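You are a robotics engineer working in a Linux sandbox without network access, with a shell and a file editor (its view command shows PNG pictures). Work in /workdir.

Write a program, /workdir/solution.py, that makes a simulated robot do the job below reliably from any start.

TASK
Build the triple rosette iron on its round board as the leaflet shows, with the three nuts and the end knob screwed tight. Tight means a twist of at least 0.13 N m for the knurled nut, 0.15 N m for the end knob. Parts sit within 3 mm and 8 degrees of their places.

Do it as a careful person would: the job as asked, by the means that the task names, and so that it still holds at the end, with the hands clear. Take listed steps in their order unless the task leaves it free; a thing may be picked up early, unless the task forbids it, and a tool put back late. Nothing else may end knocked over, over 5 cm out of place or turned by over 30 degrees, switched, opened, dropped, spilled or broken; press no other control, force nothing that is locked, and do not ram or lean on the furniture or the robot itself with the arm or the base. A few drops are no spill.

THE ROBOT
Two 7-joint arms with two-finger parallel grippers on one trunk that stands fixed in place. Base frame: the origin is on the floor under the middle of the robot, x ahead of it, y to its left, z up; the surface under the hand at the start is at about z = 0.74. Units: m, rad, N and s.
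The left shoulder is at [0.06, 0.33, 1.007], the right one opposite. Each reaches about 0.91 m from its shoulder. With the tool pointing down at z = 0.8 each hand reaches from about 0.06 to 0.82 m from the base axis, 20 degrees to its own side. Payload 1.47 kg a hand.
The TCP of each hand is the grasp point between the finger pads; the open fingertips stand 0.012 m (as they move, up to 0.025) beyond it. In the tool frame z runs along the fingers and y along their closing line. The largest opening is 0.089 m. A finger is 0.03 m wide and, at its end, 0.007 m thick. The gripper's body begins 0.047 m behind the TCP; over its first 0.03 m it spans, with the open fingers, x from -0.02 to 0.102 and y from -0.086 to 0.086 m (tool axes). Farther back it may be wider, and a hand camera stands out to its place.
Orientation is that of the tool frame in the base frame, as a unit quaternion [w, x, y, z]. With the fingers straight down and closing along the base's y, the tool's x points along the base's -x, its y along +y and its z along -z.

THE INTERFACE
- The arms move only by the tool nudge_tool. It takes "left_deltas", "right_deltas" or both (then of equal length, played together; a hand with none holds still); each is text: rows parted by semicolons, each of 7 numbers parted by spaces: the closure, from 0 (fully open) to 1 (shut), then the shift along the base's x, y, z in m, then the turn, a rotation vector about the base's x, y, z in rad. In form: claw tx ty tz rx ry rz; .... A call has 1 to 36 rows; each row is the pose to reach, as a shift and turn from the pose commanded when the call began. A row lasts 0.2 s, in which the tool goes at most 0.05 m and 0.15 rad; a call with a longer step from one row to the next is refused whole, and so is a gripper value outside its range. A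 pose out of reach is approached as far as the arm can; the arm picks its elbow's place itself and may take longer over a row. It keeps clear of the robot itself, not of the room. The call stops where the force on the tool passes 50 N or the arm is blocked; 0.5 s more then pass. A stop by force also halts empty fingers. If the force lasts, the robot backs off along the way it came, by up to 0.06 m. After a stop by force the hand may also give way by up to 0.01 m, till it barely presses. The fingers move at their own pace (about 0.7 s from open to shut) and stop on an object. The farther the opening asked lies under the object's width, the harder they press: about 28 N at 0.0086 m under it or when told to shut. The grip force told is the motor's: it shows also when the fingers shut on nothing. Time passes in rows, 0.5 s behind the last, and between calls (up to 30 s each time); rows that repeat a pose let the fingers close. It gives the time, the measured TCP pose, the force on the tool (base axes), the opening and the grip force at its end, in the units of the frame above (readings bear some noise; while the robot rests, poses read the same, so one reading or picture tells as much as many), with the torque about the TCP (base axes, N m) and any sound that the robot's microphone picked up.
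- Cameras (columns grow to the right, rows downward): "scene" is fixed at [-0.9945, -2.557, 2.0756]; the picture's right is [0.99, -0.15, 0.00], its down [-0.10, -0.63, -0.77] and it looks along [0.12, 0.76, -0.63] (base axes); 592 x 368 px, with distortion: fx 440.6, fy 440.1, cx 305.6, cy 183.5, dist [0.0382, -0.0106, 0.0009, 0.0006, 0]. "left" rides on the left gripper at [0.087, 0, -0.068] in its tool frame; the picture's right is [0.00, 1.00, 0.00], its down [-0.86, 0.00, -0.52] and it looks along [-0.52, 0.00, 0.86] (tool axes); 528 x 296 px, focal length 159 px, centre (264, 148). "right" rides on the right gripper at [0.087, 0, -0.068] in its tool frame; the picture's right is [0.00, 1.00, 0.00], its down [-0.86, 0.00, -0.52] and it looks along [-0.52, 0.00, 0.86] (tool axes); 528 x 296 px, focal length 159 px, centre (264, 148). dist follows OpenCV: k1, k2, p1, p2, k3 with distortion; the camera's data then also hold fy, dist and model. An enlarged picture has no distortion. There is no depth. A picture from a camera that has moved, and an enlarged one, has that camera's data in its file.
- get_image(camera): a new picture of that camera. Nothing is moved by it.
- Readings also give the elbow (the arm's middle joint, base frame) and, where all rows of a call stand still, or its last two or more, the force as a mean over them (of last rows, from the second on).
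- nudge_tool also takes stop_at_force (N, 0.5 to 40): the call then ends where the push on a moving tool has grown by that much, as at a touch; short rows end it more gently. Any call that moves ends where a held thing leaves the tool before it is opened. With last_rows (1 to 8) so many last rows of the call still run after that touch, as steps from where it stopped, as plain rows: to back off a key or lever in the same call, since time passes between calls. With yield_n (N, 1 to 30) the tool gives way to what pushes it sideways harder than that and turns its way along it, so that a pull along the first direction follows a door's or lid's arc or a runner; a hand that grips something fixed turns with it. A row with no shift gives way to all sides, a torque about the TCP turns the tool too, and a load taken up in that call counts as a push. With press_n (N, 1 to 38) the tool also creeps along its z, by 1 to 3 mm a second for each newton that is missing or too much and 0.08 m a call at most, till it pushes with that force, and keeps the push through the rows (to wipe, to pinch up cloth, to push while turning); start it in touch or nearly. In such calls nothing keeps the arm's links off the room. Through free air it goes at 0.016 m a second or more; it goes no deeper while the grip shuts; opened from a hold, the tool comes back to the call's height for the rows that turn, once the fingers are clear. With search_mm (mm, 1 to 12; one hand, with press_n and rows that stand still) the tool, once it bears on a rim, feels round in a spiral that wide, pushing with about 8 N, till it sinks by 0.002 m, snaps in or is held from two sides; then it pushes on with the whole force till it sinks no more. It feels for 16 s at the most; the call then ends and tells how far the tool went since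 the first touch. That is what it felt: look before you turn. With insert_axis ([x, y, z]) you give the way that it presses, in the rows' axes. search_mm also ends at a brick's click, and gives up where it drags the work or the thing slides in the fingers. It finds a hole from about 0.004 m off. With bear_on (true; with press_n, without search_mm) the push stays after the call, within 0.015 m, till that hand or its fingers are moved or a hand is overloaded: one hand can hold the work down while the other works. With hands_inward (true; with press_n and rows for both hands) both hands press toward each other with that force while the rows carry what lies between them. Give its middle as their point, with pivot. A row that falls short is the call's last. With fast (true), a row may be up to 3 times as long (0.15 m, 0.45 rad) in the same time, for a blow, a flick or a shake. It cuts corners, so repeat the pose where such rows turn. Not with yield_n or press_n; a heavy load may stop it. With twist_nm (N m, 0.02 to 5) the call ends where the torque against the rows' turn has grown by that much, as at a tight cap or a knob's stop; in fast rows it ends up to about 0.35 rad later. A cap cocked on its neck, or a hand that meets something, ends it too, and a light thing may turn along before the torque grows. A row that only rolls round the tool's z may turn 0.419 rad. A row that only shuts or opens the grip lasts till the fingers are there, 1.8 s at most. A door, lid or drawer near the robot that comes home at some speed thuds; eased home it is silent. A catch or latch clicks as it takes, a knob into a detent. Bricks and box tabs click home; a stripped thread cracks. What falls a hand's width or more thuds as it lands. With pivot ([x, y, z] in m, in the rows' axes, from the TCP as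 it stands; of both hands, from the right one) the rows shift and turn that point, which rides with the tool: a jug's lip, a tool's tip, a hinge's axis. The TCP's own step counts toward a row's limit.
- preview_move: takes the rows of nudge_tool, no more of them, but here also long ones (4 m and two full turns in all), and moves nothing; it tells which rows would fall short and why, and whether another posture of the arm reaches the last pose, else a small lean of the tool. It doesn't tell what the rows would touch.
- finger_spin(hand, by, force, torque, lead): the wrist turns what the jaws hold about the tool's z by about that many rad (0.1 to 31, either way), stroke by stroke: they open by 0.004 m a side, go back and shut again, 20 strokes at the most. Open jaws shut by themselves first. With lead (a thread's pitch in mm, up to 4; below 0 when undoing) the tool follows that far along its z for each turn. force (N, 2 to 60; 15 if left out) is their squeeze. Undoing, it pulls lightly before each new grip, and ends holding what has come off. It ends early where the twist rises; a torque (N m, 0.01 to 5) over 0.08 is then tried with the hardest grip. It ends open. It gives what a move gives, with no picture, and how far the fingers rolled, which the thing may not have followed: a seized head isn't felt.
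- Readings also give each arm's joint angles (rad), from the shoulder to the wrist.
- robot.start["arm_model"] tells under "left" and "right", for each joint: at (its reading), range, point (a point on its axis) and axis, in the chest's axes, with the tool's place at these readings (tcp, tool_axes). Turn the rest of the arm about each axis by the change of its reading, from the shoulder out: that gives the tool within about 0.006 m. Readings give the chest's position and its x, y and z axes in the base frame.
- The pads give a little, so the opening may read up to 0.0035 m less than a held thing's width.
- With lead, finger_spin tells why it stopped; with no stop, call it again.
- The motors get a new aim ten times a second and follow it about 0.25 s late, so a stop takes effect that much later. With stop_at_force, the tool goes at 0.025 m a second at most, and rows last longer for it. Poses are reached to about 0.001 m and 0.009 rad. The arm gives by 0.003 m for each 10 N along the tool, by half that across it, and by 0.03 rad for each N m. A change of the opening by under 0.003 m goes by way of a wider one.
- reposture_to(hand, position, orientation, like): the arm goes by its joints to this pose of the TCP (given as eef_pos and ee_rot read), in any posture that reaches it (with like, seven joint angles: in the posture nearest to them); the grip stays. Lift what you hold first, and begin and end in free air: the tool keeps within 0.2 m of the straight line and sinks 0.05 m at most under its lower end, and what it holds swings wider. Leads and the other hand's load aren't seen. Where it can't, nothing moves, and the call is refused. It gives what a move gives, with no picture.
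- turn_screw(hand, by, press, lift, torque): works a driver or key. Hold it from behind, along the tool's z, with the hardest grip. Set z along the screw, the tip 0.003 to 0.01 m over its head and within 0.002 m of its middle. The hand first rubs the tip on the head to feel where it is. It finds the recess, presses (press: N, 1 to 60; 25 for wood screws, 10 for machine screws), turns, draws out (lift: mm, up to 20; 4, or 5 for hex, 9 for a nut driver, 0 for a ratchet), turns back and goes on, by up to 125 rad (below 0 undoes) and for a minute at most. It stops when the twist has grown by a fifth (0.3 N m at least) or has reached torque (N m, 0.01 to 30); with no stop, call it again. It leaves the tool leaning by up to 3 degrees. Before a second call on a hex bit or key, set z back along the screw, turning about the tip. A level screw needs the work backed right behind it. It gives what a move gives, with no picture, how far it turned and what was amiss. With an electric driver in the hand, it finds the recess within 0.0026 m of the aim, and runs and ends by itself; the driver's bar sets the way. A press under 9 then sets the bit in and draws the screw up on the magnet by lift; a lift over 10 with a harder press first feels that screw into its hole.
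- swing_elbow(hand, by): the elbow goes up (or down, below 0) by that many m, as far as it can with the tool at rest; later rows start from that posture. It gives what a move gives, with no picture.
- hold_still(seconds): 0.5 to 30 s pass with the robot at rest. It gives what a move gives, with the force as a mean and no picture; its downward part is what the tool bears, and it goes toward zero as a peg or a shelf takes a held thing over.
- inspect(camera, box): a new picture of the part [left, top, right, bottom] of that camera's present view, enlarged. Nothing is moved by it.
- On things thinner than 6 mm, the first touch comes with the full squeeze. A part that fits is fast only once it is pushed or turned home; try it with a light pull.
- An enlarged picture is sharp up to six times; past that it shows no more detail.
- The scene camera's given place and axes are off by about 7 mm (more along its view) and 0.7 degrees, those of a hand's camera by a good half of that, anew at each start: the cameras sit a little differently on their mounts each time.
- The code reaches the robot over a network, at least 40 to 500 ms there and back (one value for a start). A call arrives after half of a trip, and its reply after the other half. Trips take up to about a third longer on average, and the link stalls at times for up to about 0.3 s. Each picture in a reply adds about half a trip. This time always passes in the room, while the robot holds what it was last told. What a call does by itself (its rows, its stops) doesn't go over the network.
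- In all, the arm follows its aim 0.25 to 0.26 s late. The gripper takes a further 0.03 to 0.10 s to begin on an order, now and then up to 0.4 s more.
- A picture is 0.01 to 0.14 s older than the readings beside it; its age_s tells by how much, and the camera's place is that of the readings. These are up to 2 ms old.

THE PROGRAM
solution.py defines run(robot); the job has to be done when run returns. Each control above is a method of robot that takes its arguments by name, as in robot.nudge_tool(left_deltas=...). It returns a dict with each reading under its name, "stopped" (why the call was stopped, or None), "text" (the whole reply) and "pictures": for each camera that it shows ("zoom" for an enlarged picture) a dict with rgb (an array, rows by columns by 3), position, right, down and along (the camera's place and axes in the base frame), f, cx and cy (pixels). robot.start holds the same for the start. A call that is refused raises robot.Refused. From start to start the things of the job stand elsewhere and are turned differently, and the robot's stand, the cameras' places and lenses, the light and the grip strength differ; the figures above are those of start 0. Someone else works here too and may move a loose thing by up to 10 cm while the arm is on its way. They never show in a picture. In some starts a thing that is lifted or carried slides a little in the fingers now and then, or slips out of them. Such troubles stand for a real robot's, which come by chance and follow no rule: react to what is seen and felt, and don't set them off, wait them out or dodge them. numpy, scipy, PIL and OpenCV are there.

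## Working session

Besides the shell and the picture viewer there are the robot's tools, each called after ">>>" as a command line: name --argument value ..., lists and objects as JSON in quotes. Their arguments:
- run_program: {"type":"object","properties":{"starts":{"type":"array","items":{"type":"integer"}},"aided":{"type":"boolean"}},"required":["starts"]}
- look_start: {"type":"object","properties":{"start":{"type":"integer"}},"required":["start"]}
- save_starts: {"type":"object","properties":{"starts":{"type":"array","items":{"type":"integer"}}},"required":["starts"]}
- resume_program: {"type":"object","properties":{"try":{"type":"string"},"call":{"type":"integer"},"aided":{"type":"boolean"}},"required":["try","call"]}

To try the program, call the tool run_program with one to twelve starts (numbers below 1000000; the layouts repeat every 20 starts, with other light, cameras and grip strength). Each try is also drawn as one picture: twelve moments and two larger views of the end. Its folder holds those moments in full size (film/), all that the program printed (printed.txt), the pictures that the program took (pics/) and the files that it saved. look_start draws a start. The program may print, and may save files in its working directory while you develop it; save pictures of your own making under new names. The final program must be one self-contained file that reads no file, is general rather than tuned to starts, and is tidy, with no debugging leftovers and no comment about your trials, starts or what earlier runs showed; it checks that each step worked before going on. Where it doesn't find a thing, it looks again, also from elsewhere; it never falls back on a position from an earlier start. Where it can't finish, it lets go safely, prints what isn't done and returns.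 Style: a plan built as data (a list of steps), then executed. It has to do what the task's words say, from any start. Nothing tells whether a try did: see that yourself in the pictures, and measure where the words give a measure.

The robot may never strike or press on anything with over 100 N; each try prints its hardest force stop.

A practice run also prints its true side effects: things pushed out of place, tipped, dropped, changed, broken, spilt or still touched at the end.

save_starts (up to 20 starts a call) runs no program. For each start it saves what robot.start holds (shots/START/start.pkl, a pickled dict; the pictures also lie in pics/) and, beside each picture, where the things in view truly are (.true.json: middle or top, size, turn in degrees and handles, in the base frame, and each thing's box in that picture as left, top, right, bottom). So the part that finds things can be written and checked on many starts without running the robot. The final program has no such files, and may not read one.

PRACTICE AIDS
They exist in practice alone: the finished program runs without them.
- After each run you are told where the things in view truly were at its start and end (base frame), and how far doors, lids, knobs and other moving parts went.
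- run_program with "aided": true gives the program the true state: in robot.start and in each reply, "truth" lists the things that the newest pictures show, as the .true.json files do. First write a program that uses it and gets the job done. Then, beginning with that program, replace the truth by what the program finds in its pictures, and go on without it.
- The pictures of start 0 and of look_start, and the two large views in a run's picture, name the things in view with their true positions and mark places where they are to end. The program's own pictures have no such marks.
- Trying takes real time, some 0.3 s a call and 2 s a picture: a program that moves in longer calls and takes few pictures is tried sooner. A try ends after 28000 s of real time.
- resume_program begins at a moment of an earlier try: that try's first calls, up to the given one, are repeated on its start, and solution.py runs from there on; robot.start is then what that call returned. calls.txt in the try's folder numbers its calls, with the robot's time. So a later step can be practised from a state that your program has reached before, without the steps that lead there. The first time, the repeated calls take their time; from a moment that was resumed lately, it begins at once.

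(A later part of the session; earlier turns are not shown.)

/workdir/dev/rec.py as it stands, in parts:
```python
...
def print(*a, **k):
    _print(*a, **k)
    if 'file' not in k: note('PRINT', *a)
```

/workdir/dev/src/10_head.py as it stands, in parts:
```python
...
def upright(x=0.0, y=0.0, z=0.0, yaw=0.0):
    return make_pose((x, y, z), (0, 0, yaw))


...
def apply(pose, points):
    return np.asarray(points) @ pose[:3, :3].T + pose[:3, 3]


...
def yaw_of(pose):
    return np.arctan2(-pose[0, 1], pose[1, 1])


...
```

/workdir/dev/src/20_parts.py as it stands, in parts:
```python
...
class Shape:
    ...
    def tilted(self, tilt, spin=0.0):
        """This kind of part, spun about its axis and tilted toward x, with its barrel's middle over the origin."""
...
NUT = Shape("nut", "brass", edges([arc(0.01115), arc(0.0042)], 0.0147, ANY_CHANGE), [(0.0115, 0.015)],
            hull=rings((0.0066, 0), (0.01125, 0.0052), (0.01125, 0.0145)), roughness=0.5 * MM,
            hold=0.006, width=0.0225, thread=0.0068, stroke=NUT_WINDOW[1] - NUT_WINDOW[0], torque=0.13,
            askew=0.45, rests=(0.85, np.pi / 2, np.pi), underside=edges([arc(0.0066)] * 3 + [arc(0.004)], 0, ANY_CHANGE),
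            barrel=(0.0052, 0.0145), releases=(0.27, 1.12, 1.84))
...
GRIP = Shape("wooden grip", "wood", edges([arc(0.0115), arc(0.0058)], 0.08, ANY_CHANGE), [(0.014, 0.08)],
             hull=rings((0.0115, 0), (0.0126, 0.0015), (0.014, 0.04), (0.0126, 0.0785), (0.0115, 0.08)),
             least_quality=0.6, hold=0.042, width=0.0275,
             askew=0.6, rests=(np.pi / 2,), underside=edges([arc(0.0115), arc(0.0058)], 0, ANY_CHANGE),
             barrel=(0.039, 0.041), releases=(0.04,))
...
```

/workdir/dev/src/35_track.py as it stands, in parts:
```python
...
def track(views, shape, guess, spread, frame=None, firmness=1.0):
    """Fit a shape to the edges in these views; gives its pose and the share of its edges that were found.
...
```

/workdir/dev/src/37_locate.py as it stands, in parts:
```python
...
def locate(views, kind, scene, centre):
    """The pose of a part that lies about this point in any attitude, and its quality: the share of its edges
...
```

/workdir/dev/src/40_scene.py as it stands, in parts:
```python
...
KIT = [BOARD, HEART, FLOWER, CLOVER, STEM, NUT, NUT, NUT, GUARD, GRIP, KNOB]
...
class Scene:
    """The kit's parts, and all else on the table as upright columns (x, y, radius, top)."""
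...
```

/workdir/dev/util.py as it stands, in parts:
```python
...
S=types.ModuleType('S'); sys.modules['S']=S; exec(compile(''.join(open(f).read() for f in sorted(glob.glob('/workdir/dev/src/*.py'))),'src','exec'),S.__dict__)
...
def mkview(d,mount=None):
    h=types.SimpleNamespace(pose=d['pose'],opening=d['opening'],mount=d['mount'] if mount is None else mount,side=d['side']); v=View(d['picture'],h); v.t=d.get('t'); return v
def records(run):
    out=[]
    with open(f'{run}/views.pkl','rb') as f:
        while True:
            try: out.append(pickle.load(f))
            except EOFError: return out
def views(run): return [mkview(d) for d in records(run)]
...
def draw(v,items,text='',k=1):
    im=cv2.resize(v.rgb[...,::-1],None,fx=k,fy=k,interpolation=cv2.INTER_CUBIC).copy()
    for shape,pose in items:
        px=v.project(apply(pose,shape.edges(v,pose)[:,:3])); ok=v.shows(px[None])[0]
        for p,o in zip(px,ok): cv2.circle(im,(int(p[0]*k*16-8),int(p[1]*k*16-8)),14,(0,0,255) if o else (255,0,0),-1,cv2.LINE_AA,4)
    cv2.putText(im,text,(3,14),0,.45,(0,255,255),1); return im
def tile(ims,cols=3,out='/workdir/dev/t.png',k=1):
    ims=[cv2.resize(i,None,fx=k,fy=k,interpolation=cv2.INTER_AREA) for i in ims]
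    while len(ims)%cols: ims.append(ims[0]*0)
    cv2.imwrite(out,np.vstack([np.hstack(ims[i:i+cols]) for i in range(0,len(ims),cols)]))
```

```bash
cd /workdir/dev; awk '{n=substr($1,2)+0} n>=347 && n<=403' ../runs/034_start324/log.txt | cut -c1-220 | grep -v "^\[.*trace" | head -50; cat util.py; cat g6.py
```

```text
[347 802s] SET
[347 802s] CASE nut
[347 802s] grasp nut right -2.0944 -0.0 0.0225
[351 815s] measure 105 nut 0.8984 [0.3358 0.0534 0.7401] 0.0 0.1543
[353 818s] measure 106 nut 0.9375 [0.3357 0.0531 0.7401] 0.0 0.3259
[356 825s] grip 0.0227 23.8 [-0.0037  1.2831 -0.5398]
[357 825s] measure 107 nut 0.9663 [0.3353 0.0536 0.7401] 0.0 0.5964
[358 828s] LOST nut [0.3951 0.056  0.8362] 0.0134 stopped in row 7 (right hand): the held thing left the tool; the commanded pose is now the measured one
[358 828s] TROUBLE screw a nut tight on the clover mould's stud: the nut is not where it was
[368 854s] locate 108 nut 0.786 1.61 [0.3212 0.0419 0.749 ] [0.3191 0.032  0.7521]
[374 873s] locate 111 nut 0.9172 1.57 [0.3213 0.042  0.7507] [0.3204 0.0354 0.7513]
[374 873s] found again 111 nut 1.5708 [0.3203 0.0322 0.7401]
[374 873s] CHECK nut 90 [(90, [0.32, 0.035, 0.751])] r 0.2361 z 0.0
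[374 873s] grasp nut right -1.6722 -0.14 0.0224
[378 893s] measure 114 nut 0.5447 [0.3149 0.0164 0.7401] -2.0431 16.767
[380 896s] measure 115 nut 0.4665 [0.3151 0.0166 0.7401] -2.0266 0.291
[380 896s] TROUBLE screw a nut tight on the clover mould's stud: the nut is not where it was
[389 921s] locate 116 nut 0.7864 1.61 [0.3207 0.0421 0.7506] [0.3189 0.0364 0.7521]
[395 939s] locate 119 nut 0.9216 1.57 [0.3213 0.042  0.7509] [0.3205 0.0355 0.7513]
[395 939s] found again 119 nut 1.5708 [0.3203 0.0322 0.7401]
[395 939s] CHECK nut 90 [(90, [0.32, 0.035, 0.751])] r 0.2361 z 0.0
[395 939s] grasp nut right -1.6715 -0.35 0.0224
[399 959s] measure 122 nut 0.4949 [0.3149 0.012  0.7401] -1.5802 20.8813
[401 963s] measure 123 nut 0.4786 [0.314  0.0117 0.7401] -1.5705 0.974
[401 963s] TROUBLE screw a nut tight on the clover mould's stud: the nut is not where it was
import sys,pickle,types,json,glob,os
sys.path.insert(0,'/workdir/dev')
import numpy as np
np.set_printoptions(suppress=True,linewidth=170,precision=3)
S=types.ModuleType('S'); sys.modules['S']=S; exec(compile(''.join(open(f).read() for f in sorted(glob.glob('/workdir/dev/src/*.py'))),'src','exec'),S.__dict__)
globals().update({k:v for k,v in S.__dict__.items() if not k.startswith('__')})
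def mkview(d,mount=None):
    h=types.SimpleNamespace(pose=d['pose'],opening=d['opening'],mount=d['mount'] if mount is None else mount,side=d['side']); v=View(d['picture'],h); v.t=d.get('t'); return v
def records(run):
    out=[]
    with open(f'{run}/views.pkl','rb') as f:
        while True:
            try: out.append(pickle.load(f))
            except EOFError: return out
def views(run): return [mkview(d) for d in records(run)]
def truth(start):
    T={}
    for c in('scene','right','left'):
        for t in json.load(open(f'/workdir/shots/{start%20}/pics/000_{c}.true.json'))['things']: T[(t['name'],tuple(t['centre']))]=t
    return list(T.values())
NAMES={'rosette board':BOARD,'heart batter mould':HEART,'flower batter mould':FLOWER,'clover batter mould':CLOVER,'three-armed stem':STEM,'knurled nut':NUT,'heat guard':GUARD,'wooden grip':GRIP,'end knob':KNOB}
def draw(v,items,text='',k=1):
    im=cv2.resize(v.rgb[...,::-1],None,fx=k,fy=k,interpolation=cv2.INTER_CUBIC).copy()
    for shape,pose in items:
        px=v.project(apply(pose,shape.edges(v,pose)[:,:3])); ok=v.shows(px[None])[0]
        for p,o in zip(px,ok): cv2.circle(im,(int(p[0]*k*16-8),int(p[1]*k*16-8)),14,(0,0,255) if o else (255,0,0),-1,cv2.LINE_AA,4)
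    cv2.putText(im,text,(3,14),0,.45,(0,255,255),1); return im
def tile(ims,cols=3,out='/workdir/dev/t.png',k=1):
    ims=[cv2.resize(i,None,fx=k,fy=k,interpolation=cv2.INTER_AREA) for i in ims]
    while len(ims)%cols: ims.append(ims[0]*0)
    cv2.imwrite(out,np.vstack([np.hstack(ims[i:i+cols]) for i in range(0,len(ims),cols)]))
"""replay the searches of an aided m6 run offline"""
from util import *
import re,time
LOG=[]
S.note=lambda *a: LOG.append(a)
View.index=0
TN={'nut':'knurl','end knob':'end k','stem':'three'}
KINDS={k.name:k for k in KIT}
def searches(pattern):
    out=[]
    for run in sorted(glob.glob('/workdir/runs/'+pattern)):
        cur=None; L=[l for l in open(run+'/log.txt') if l[0]=='[']; T=open(run+'/texts.txt').read()
        insp=[int(n) for n in re.findall(r'^#(\d+) inspect',T,flags=re.M)]
        for l in L:
            n,r=re.match(r'\[(\d+) \d+s\] (.*)',l).groups(); n=int(n)
            vec=lambda: np.array(re.search(r'\[(.*?)\]',r)[1].split(),float)
            if r.startswith('measure'): at=vec(); last=at
            if r.startswith('grasp'): first=None
            if r.startswith('measure') and first is None: first=at
            if r.startswith('LOST') or r.startswith('set aside'): last=vec()
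            m=re.search('the (.*) is not where',r.split(': ')[-1])
            if m and m[1]!='board':
                i=sum(c<=n for c in insp); cur=dict(run=run,call=n,name=m[1],wide=i,close=[],last=last,first=first); out.append(cur)
            if r.startswith('locate') and cur and int(r.split()[1])!=cur['wide']: cur['close'].append(int(r.split()[1]))
            if r.startswith('found again') or r.startswith('GAVEUP'): cur=None
    return out
_R={}
def setup(c):
    if c['run'] not in _R: _R.clear(); _R[c['run']]=records(c['run'])
    R=_R[c['run']]; st=sorted(glob.glob(c['run']+'/state_*.pkl')); before=[s for s in st if int(s.split('state_')[1][:4])<=c['call']]
    d=pickle.load(open((before or st)[-1 if before else 0],'rb')); sc=Scene(d['table']); sc.clutter,sc.bare=d['clutter'],d['bare']
    for part,(n,p,f) in zip(sc.parts,d['parts']): part.pose,part.seat=p,f
    kind=KINDS[c['name']]; cand=[p for p in sc.parts if p.shape is kind and p.pose is not None and (p.seat is None or not before)]
    part=min(cand,key=lambda p:np.linalg.norm(p.pose[:3,3]-c['first'])); part.pose=part.seat=None; part.last_place=c['last']
    ts={tuple(t['centre']):t for r in R[c['wide']:c['wide']+3]+[R[i] for i in c['close']] for t in r['truth'] or [] if t['name'][:5]==TN.get(kind.name,kind.name[:5])}
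    ts=[t for t in ts.values() if not any(p.shape is kind and np.linalg.norm(p.pose[:2,3]-t['centre'][:2])<0.008 for p in sc.known())]
    return R,sc,part,ts[0] if ts else None
if __name__=='__main__':
  for k,c in enumerate(searches(sys.argv[1])):
    if len(sys.argv)>2 and str(k) not in sys.argv[2:] and c['name'][:3] not in sys.argv[2:]: continue
    R,sc,part,t=setup(c); kind=part.shape; V=[mkview(r) for r in R[c['wide']:c['wide']+3]]; last=part.last_place[:2]; out=[]; t0=time.time()
    tc=np.array(t['centre']) if t else np.zeros(3)
    for centre in sc.traces(V,kind,(*last-0.2,sc.table),(*last+0.2,sc.table+0.2)):
        mass=LOG[-1][2]; ok=sc.identify(part,V,centre,0.7)
        s=f"[d{1000*np.linalg.norm((centre-tc)[:2]):.0f} m{mass:.3f} q{LOG[-1][3]:.2f} t{np.degrees(LOG[-1][4]):.0f} {'Y' if ok else 'n'}"; done=False
        if ok:
            cen=apply(part.pose,part.shape.points.mean(0)); part.pose=None
            for i in c['close']:
                W=[mkview(r) for r in R[i:i+3]]
                if all(w.shows(w.project(cen[None,None])).all() for w in W) and W[0].pixels_per_metre(cen)>1500:
                    done=sc.identify(part,W,cen,0.85); s+=f" -> q{LOG[-1][3]:.2f} t{np.degrees(LOG[-1][4]):.0f} {'Y' if done else 'n'}"
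                    if done: s+=f" {(1000*(apply(part.pose@part.shape.rest,(0,0,kind.height/2))-tc)).round(1)}"
                    part.pose=None; break
        out.append(s+']')
        if done and not os.environ.get('ALL'): break
    print(k,c['run'][-3:],c['call'],c['name'],t and t['tilt'],*out,f'{time.time()-t0:.0f}s',flush=True)
```

```bash
cd /workdir/dev; cat > v15.py <<'E'
from util import *
R=records('../runs/034_start324')
ims=[]
for i in (111,112,114,115,122,123):
    v=mkview(R[i]); ims.append(draw(v,[],str(i)))
    print(i,v.tool[:3,3],v.opening,[ (t['name'],t['centre'],t.get('tilt')) for t in R[i]['truth'] if 'nut' in t['name']])
tile(ims,2)
E
python v15.py
```

```text
111 [0.324 0.042 0.829] 0.0889 [('knurled nut', [0.32, 0.035, 0.751], 90), ('knurled nut', [0.525, 0.154, 0.802], 0), ('knurled nut', [0.599, 0.097, 0.802], 0)]
112 [0.313 0.04  0.83 ] 0.0889 [('knurled nut', [0.32, 0.035, 0.751], 90), ('knurled nut', [0.525, 0.154, 0.802], 0), ('knurled nut', [0.599, 0.097, 0.802], 0)]
114 [0.319 0.028 0.827] 0.0418 [('knurled nut', [0.32, 0.035, 0.751], 90), ('knurled nut', [0.525, 0.154, 0.802], 0), ('knurled nut', [0.599, 0.097, 0.802], 0), ('thumb nut', [0.48, 0.555, 0.75], 0)]
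115 [0.313 0.012 0.799] 0.0418 [('knurled nut', [0.32, 0.035, 0.751], 90), ('knurled nut', [0.525, 0.154, 0.802], 0), ('knurled nut', [0.599, 0.097, 0.802], 0), ('thumb nut', [0.48, 0.555, 0.75], 0)]
122 [0.32  0.03  0.826] 0.0418 [('knurled nut', [0.32, 0.035, 0.751], 90), ('knurled nut', [0.525, 0.154, 0.802], 0), ('knurled nut', [0.599, 0.097, 0.802], 0), ('thumb nut', [0.48, 0.555, 0.75], 0)]
123 [0.315 0.01  0.798] 0.0418 [('knurled nut', [0.32, 0.035, 0.751], 90), ('knurled nut', [0.525, 0.154, 0.802], 0), ('knurled nut', [0.599, 0.097, 0.802], 0), ('thumb nut', [0.48, 0.555, 0.75], 0)]
```

View /workdir/dev/t.png

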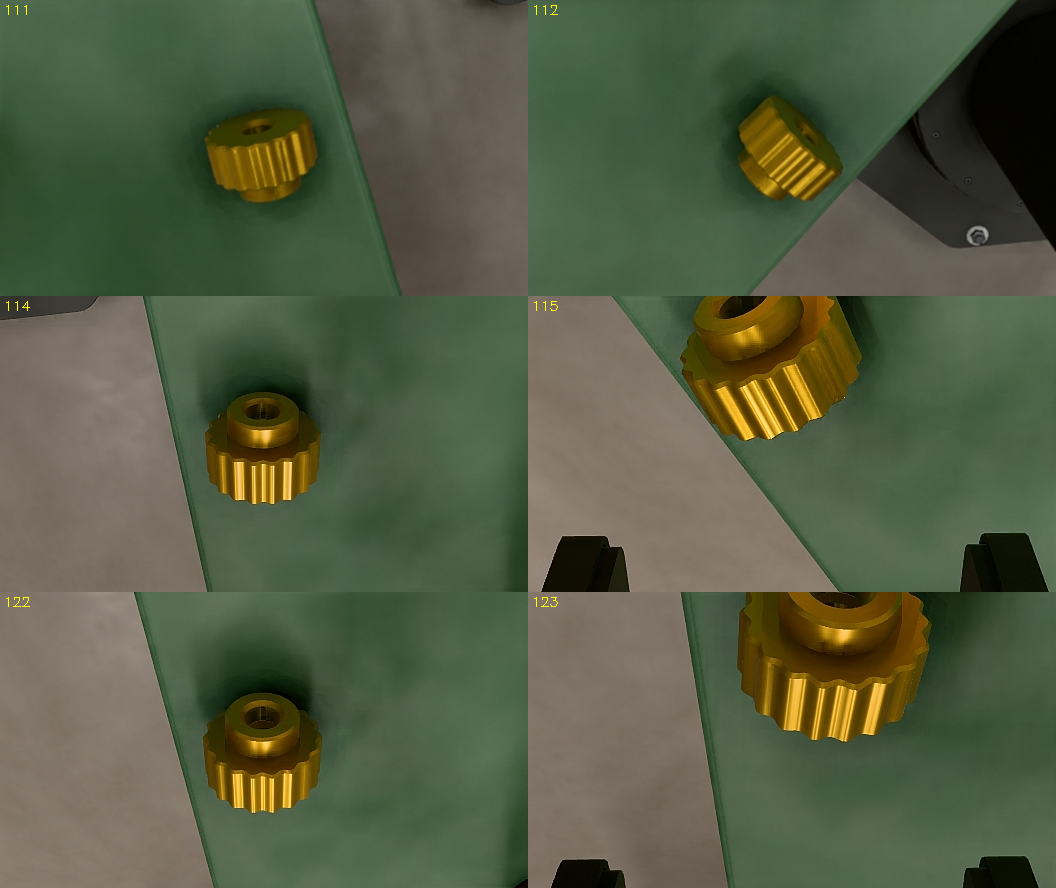

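```bash
cd /workdir/dev; cat > v16.py <<'E'
from util import *
R=records('../runs/034_start324')
ims=[]; sh=NUT.tilted(np.pi/2)
for i in (114,122):
    v=mkview(R[i]); g=upright(0.3203,0.0322,0.7401,-1.672+np.pi)
    ims.append(draw(v,[(sh,g)],'guess'))
    for sp in (0.003,0.012):
        p,q=track([v],sh,g,(sp,sp,0,0,0,sp/sh.radius/2)); print(q,p[:3,3],yaw_of(p)); ims.append(draw(v,[(sh,p)],'%.3f q%.2f'%(sp,q)))
tile(ims,3)
E
python v16.py
```

```text
0.7743257231439135 [0.32  0.032 0.74 ] 1.483569476871213
0.6185787428219286 [0.314 0.028 0.74 ] 0.7707793439991075
0.8875717093398173 [0.32  0.032 0.74 ] 1.4775506735368993
0.8869731360836772 [0.32  0.032 0.74 ] 1.4778155801844663
```

View /workdir/dev/t.png

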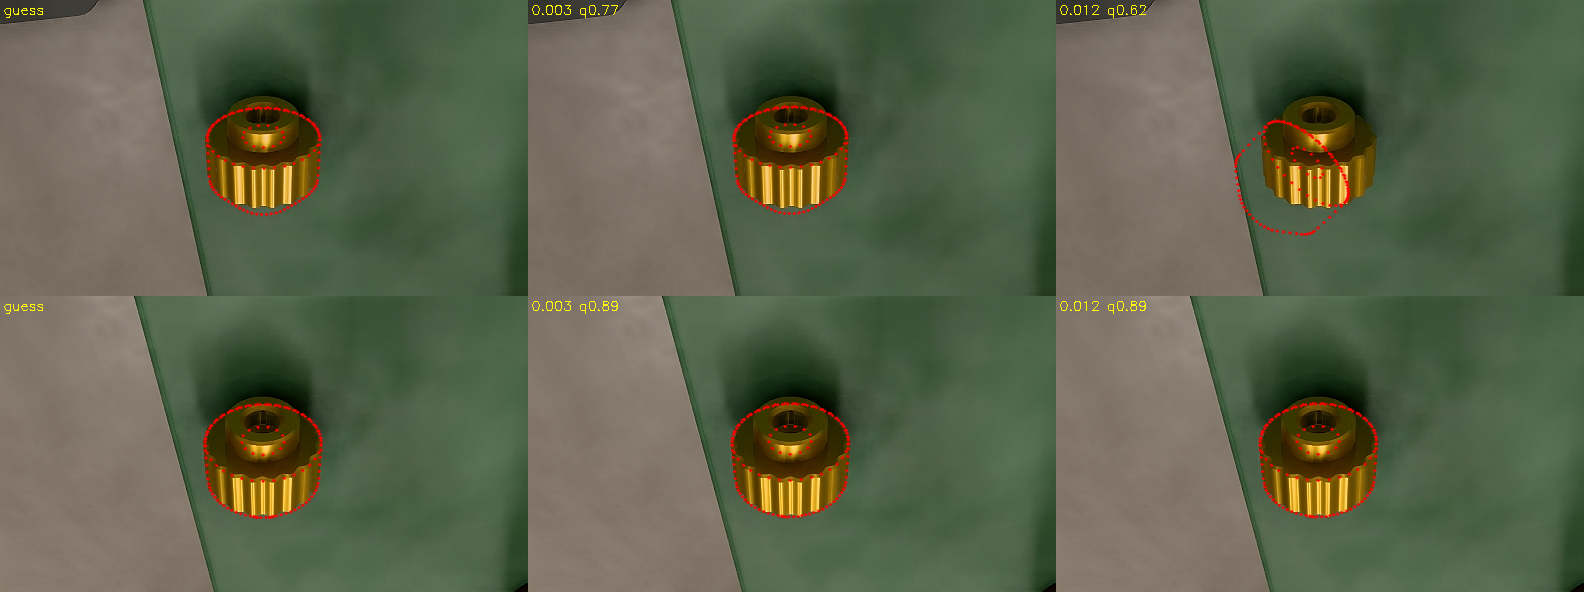

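```bash
cd /workdir/dev; cat > v17.py <<'E'
from util import *
import re
S.note=lambda *a:0
def cases(pattern,name=None):
    """close-view triples with truth"""
    out=[]
    for run in sorted(glob.glob('/workdir/runs/'+pattern)):
        L=[l for l in open(run+'/log.txt') if l[0]=='[']
        for a,b in zip(L,L[1:]):
            m=re.match(r'\[(\d+) \d+s\] found again (\d+) (\D+) (\S+) \[(.*?)\]',a); c=re.search(r' (\d+) \[\((\d+), \[(.*?)\]',b)
            if m and c and (not name or m[3] in name): out.append(dict(run=run,call=int(m[1]),view=int(m[2]),name=m[3],got=int(c[1]),tilt=int(c[2]),centre=np.array(eval(c[3]))))
    return out
_R={}
def load(c):
    if c['run'] not in _R: _R.clear(); _R[c['run']]=records(c['run'])
    R=_R[c['run']]; st=sorted(glob.glob(c['run']+'/state_*.pkl')); before=[s for s in st if int(s.split('state_')[1][:4])<=c['call']]
    d=pickle.load(open((before or st)[-1 if before else 0],'rb')); sc=Scene(d['table']); sc.clutter,sc.bare=d['clutter'],d['bare']
    for part,(n,p,f) in zip(sc.parts,d['parts']): part.pose,part.seat=p,f
    kind={k.name:k for k in KIT}[c['name']]
    tr=[t['centre'] for r in R[max(0,c['view']-3):c['view']+3] for t in r['truth'] or []]
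    cand=[p for p in sc.parts if p.shape is kind and p.pose is not None and (p.seat is None or not before)]
    part=max(cand,key=lambda p:min([np.linalg.norm(p.pose[:2,3]-t[:2]) for t in tr if np.linalg.norm(t-c['centre'])>0.003]+[1])); part.pose=part.seat=None
    return [mkview(r) for r in R[c['view']:c['view']+3]],sc,part,kind
if __name__=='__main__':
    ims=[]
    for c in cases('034*'):
        if abs(c['got']-c['tilt'])>7:
            V,sc,part,kind=load(c); p,q=locate(V,kind,sc,c['centre']); print(c,q,np.degrees(np.arccos(p[2,2])))
            ims+=[draw(v,[(kind,p)],'%s %d q%.2f t%d/%d'%(c['run'][-3:],c['view'],q,np.degrees(np.arccos(p[2,2])),c['tilt'])) for v in V]
    tile(ims,6,k=0.6)
E
python v17.py
```

```text
{'run': '/workdir/runs/034_start320', 'call': 338, 'view': 107, 'name': 'nut', 'got': 21, 'tilt': 0, 'centre': array([0.61 , 0.189, 0.747])} 0.9440754074214329 1.0196245882681432
{'run': '/workdir/runs/034_start320', 'call': 454, 'view': 140, 'name': 'nut', 'got': 163, 'tilt': 90, 'centre': array([0.408, 0.013, 0.751])} 0.657373682246549 81.37202185268544
{'run': '/workdir/runs/034_start320', 'call': 484, 'view': 148, 'name': 'nut', 'got': 72, 'tilt': 90, 'centre': array([0.412, 0.013, 0.751])} 0.915805562761442 89.35407739581858
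{'run': '/workdir/runs/034_start320', 'call': 503, 'view': 155, 'name': 'nut', 'got': 60, 'tilt': 90, 'centre': array([0.412, 0.013, 0.751])} 0.9017816062373002 88.79599180932891
{'run': '/workdir/runs/034_start322', 'call': 335, 'view': 105, 'name': 'nut', 'got': 101, 'tilt': 90, 'centre': array([0.456, 0.125, 0.751])} 0.9319829164359436 90.31125039105697
{'run': '/workdir/runs/034_start322', 'call': 359, 'view': 113, 'name': 'nut', 'got': 59, 'tilt': 90, 'centre': array([0.459, 0.127, 0.751])} 0.8944258139073602 90.15409409217595
{'run': '/workdir/runs/034_start322', 'call': 524, 'view': 159, 'name': 'nut', 'got': 163, 'tilt': 90, 'centre': array([ 0.358, -0.028,  0.751])} 0.6915910560770628 146.4340458795224
{'run': '/workdir/runs/034_start322', 'call': 545, 'view': 167, 'name': 'nut', 'got': 41, 'tilt': 90, 'centre': array([ 0.358, -0.028,  0.751])} 0.6733210807589878 161.41818410368302
{'run': '/workdir/runs/034_start324', 'call': 297, 'view': 92, 'name': 'nut', 'got': 8, 'tilt': 0, 'centre': array([ 0.488, -0.073,  0.747])} 0.8621700210289779 9.009971352606525
```

View /workdir/dev/t.png

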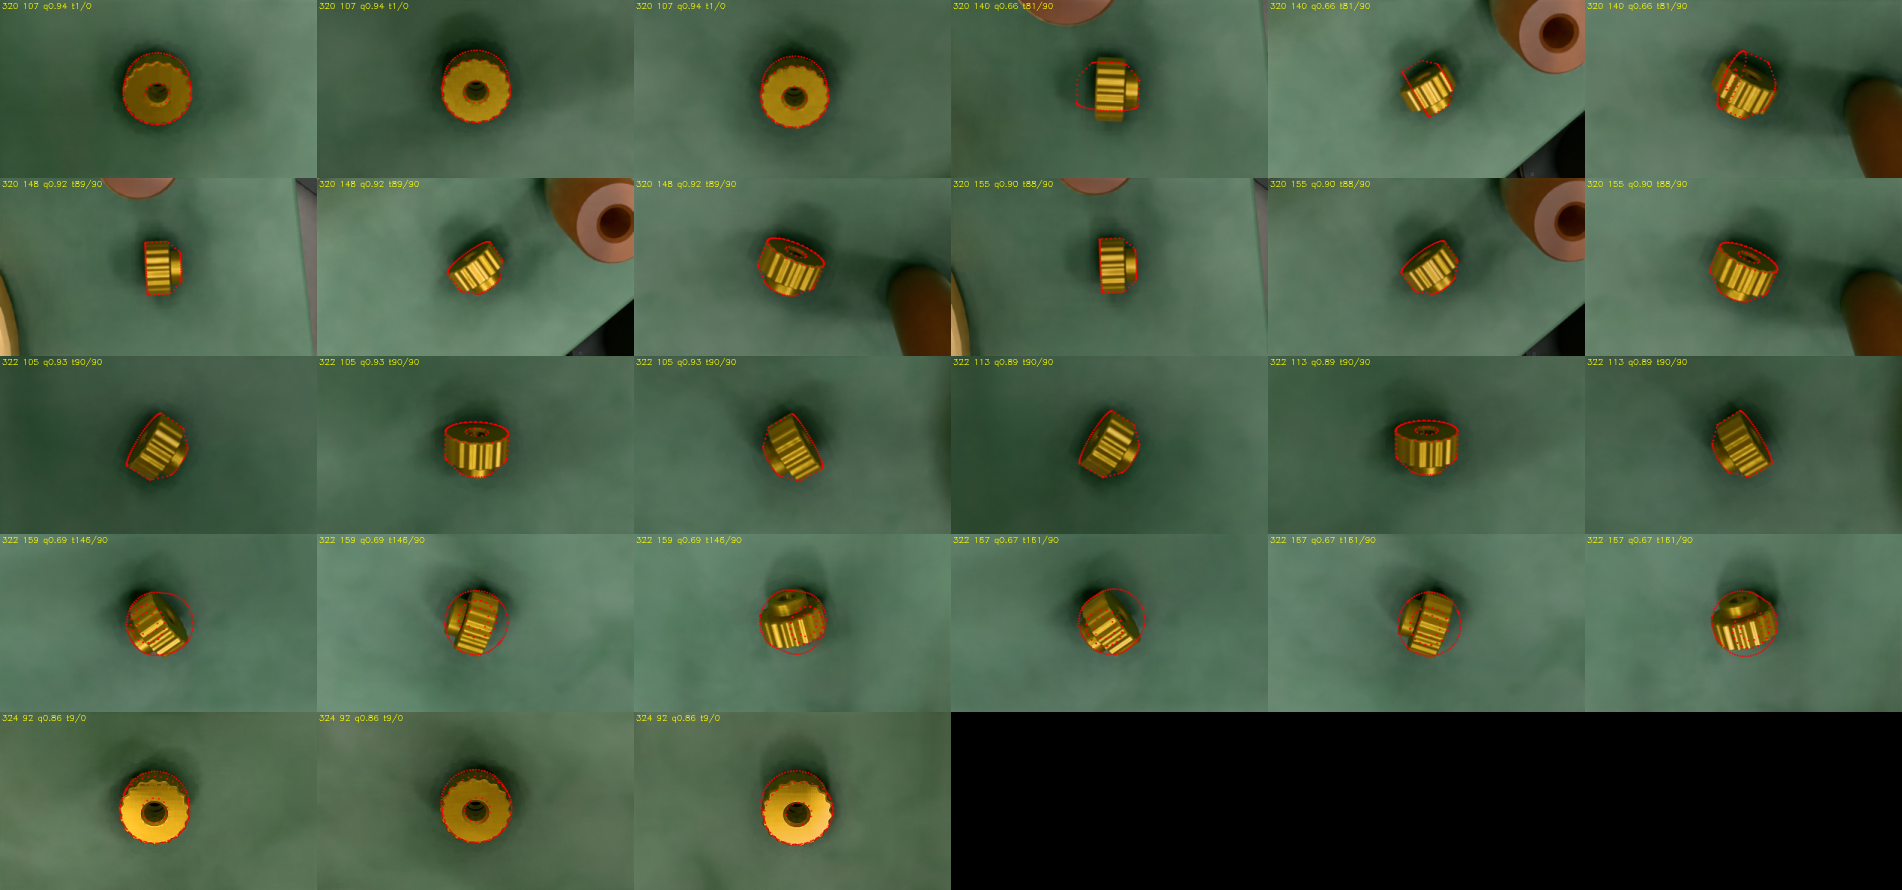

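```bash
cd /workdir/dev; cp -r src src_bak8; cat > v18.py <<'E'
from v17 import *
ims=[]
cs=[c for c in cases('03[34]*') if c['name'] in('nut','heat guard','wooden grip')]
print(len(cs))
rng=np.random.default_rng(1)
sel=[c for c in cs if c['centre'][2]>0.765][:14]+[cs[i] for i in rng.choice(len(cs),10)]
for c in sorted(sel,key=lambda c:c['run']):
    V,sc,part,kind=load(c); v=V[1]; r,g,b,_=v.channels.transpose(2,0,1)[:4]
    w=(r-b)/(r+b+20)
    ims+=[v.rgb[:,116:412,::-1],np.dstack([np.clip(60+220*w[:,116:412],0,255).astype(np.uint8)]*3)]
tile(ims,8,k=0.7)
E
python v18.py
```

```text
80
```

View /workdir/dev/t.png

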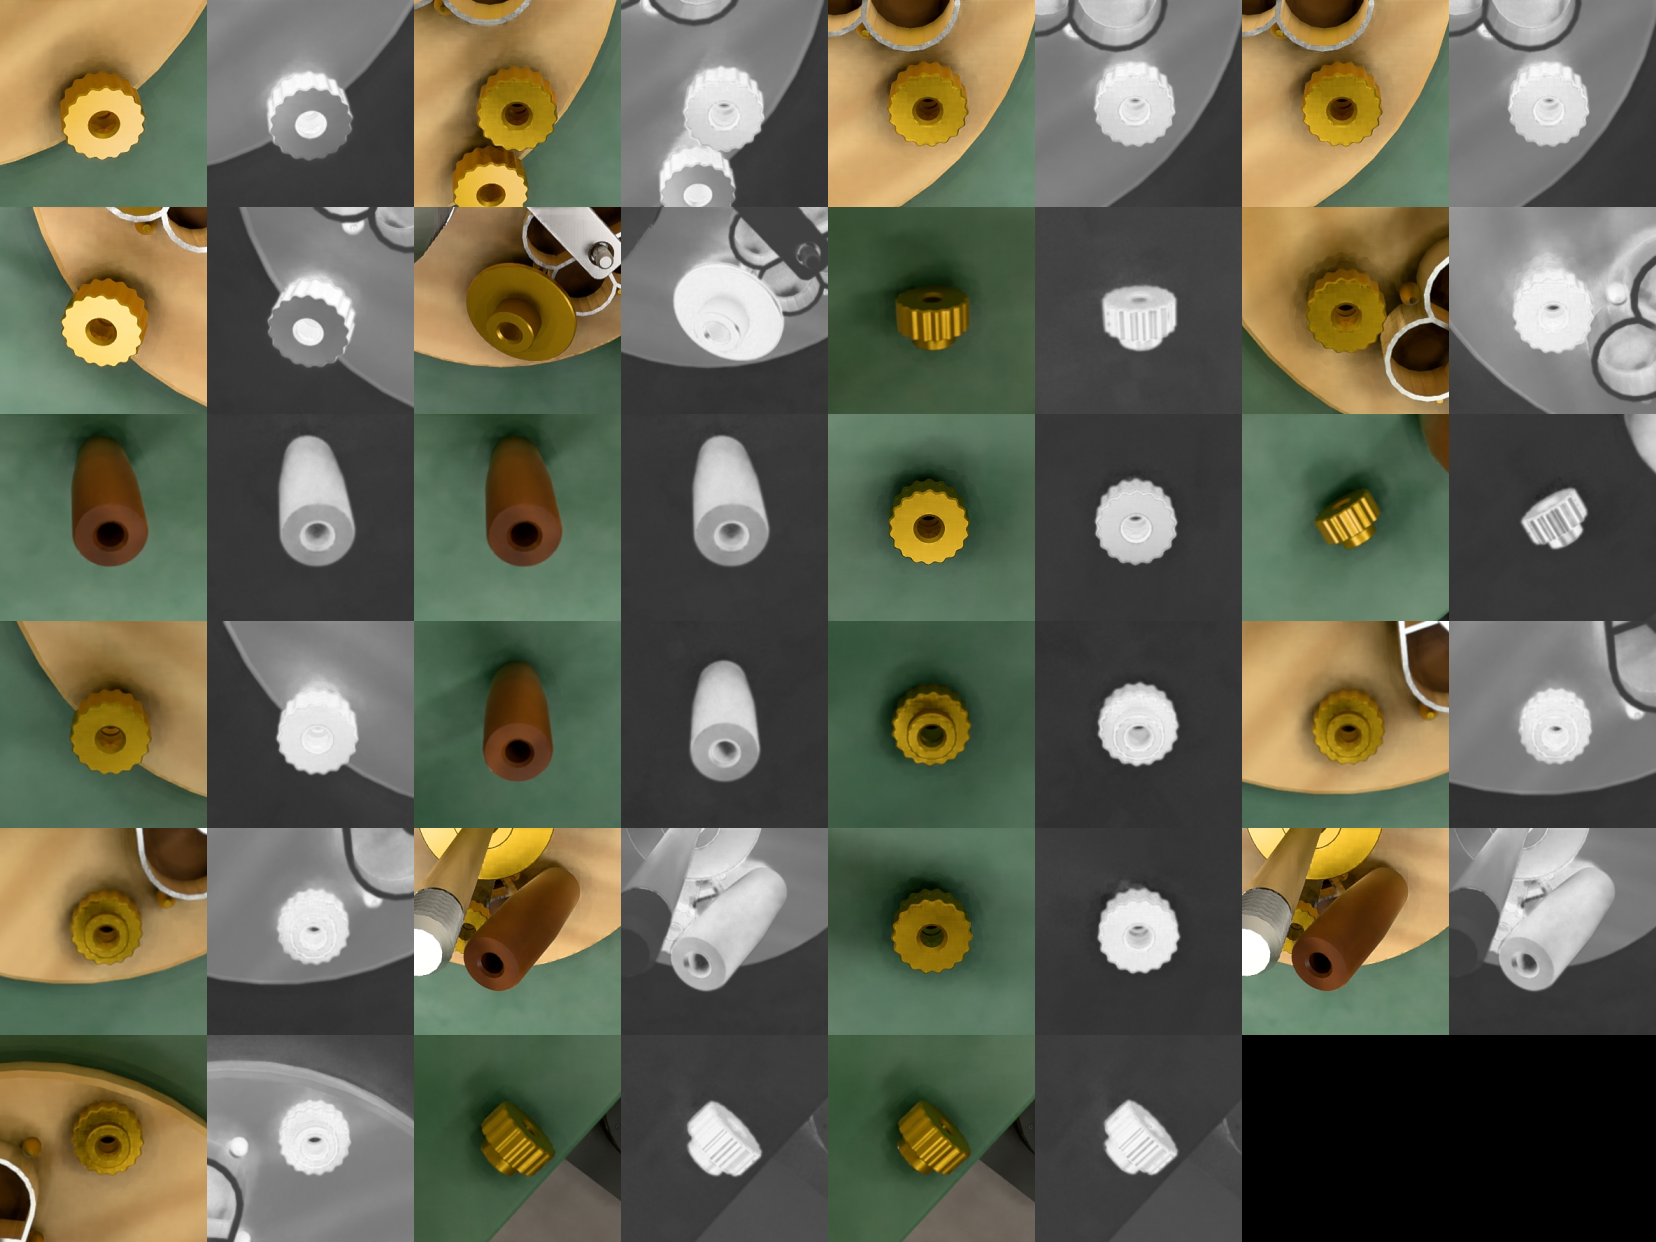

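```bash
cd /workdir/dev; cat ed.py; grep -n "6:10\|10:\]\|, 10\]\|channels" src/*.py; cat > g7.py <<'E'
"""locate on recorded close views, with perturbed centres"""
from v17 import *
import time
names=sys.argv[2].split(','); cs=[c for c in cases(sys.argv[1]) if c['name'][:3] in names]; rng=np.random.default_rng(0); bad=0; qs=[]
part_=int(os.environ.get('P',-1))
for k,c in enumerate(cs):
    cen=c['centre']+rng.normal(0,0.002,3)
    if part_>=0 and k%2!=part_: continue
    V,sc,part,kind=load(c)
    if os.environ.get('WIDE'): V=[mkview(r) for r in _R[c['run']][c['view']-3:c['view']]]
    p,q=locate(V,kind,sc,cen); t=np.degrees(np.arccos(p[2,2])); d=1000*np.linalg.norm(apply(p,(0,0,kind.height/2))-c['centre']); qs.append(q)
    err=abs(t-c['tilt']) if kind is not GRIP else abs(min(t,180-t)-min(c['tilt'],180-c['tilt']))
    if err>8 or d>4: bad+=1; print(c['run'][-3:],c['view'],c['name'],'q%.2f t%d/%d d%.1f'%(q,t,c['tilt'],d),c['centre'],flush=True)
print('bad',bad,'of',len(qs),'q',np.percentile(qs,[0,5,25,50]))
E
sed -i 's/^from v17 import \*/from v17 import *\nfrom v17 import _R/' g7.py
(P=0 python g7.py '03[34]*' nut > a0.txt 2>&1 &) ; time P=1 python g7.py '03[34]*' nut > a1.txt 2>&1; sleep 20; cat a0.txt a1.txt
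```

```text
def edit(p,*pairs):
    p='/workdir/dev/src/'+p; s=open(p).read()
    for a,b in pairs:
        assert s.count(a)==1,(p,a,s.count(a)); s=s.replace(a,b)
    open(p,'w').write(s)
def between(p,a,b,new):
    p='/workdir/dev/src/'+p; s=open(p).read(); assert s.count(a)==1,(a,s.count(a)); i=s.index(a); j=s.index(b,i+1) if b else len(s)
    open(p,'w').write(s[:i]+new+s[j:])
src/30_view.py:51:        self.channels = np.dstack([smooth, 1.5 * smooth.min(2) - 0.5 * smooth.max(2)])
src/35_track.py:13:    points, tangents, looks = rows[:, :3], rows[:, 3:6], rows[:, 6:10]
src/35_track.py:16:    beside = view.project(points + rows[:, 10:] * np.cross(tangents, (0, 0, 1))) - pixels
src/35_track.py:24:        return view.sample(view.channels, across(shift - 1)) - view.sample(view.channels, across(shift + 1))
src/35_track.py:32:    brightness = view.sample(view.channels, across(0 * half))[..., 1].mean(1, keepdims=True)
src/35_track.py:118:    height, look, ridge = shape.rows[0, 2], shape.rows[0, 6:10], shape.rows[0, 10]
src/35_track.py:120:    tone = np.log(np.maximum(view.channels @ np.abs(look), 0) + 30) * look.sum()
src/35_track.py:153:    red, _, blue, _ = view.channels.transpose(2, 0, 1)
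src/37_locate.py:6:    red, green, blue, white = view.channels.transpose(2, 0, 1)
Still running in the background as job /tmp/bash_jobs.1000/fb8722f3bae2 (pid 10345).
real	9m29.022s
user	9m19.723s
sys	0m5.713s
```

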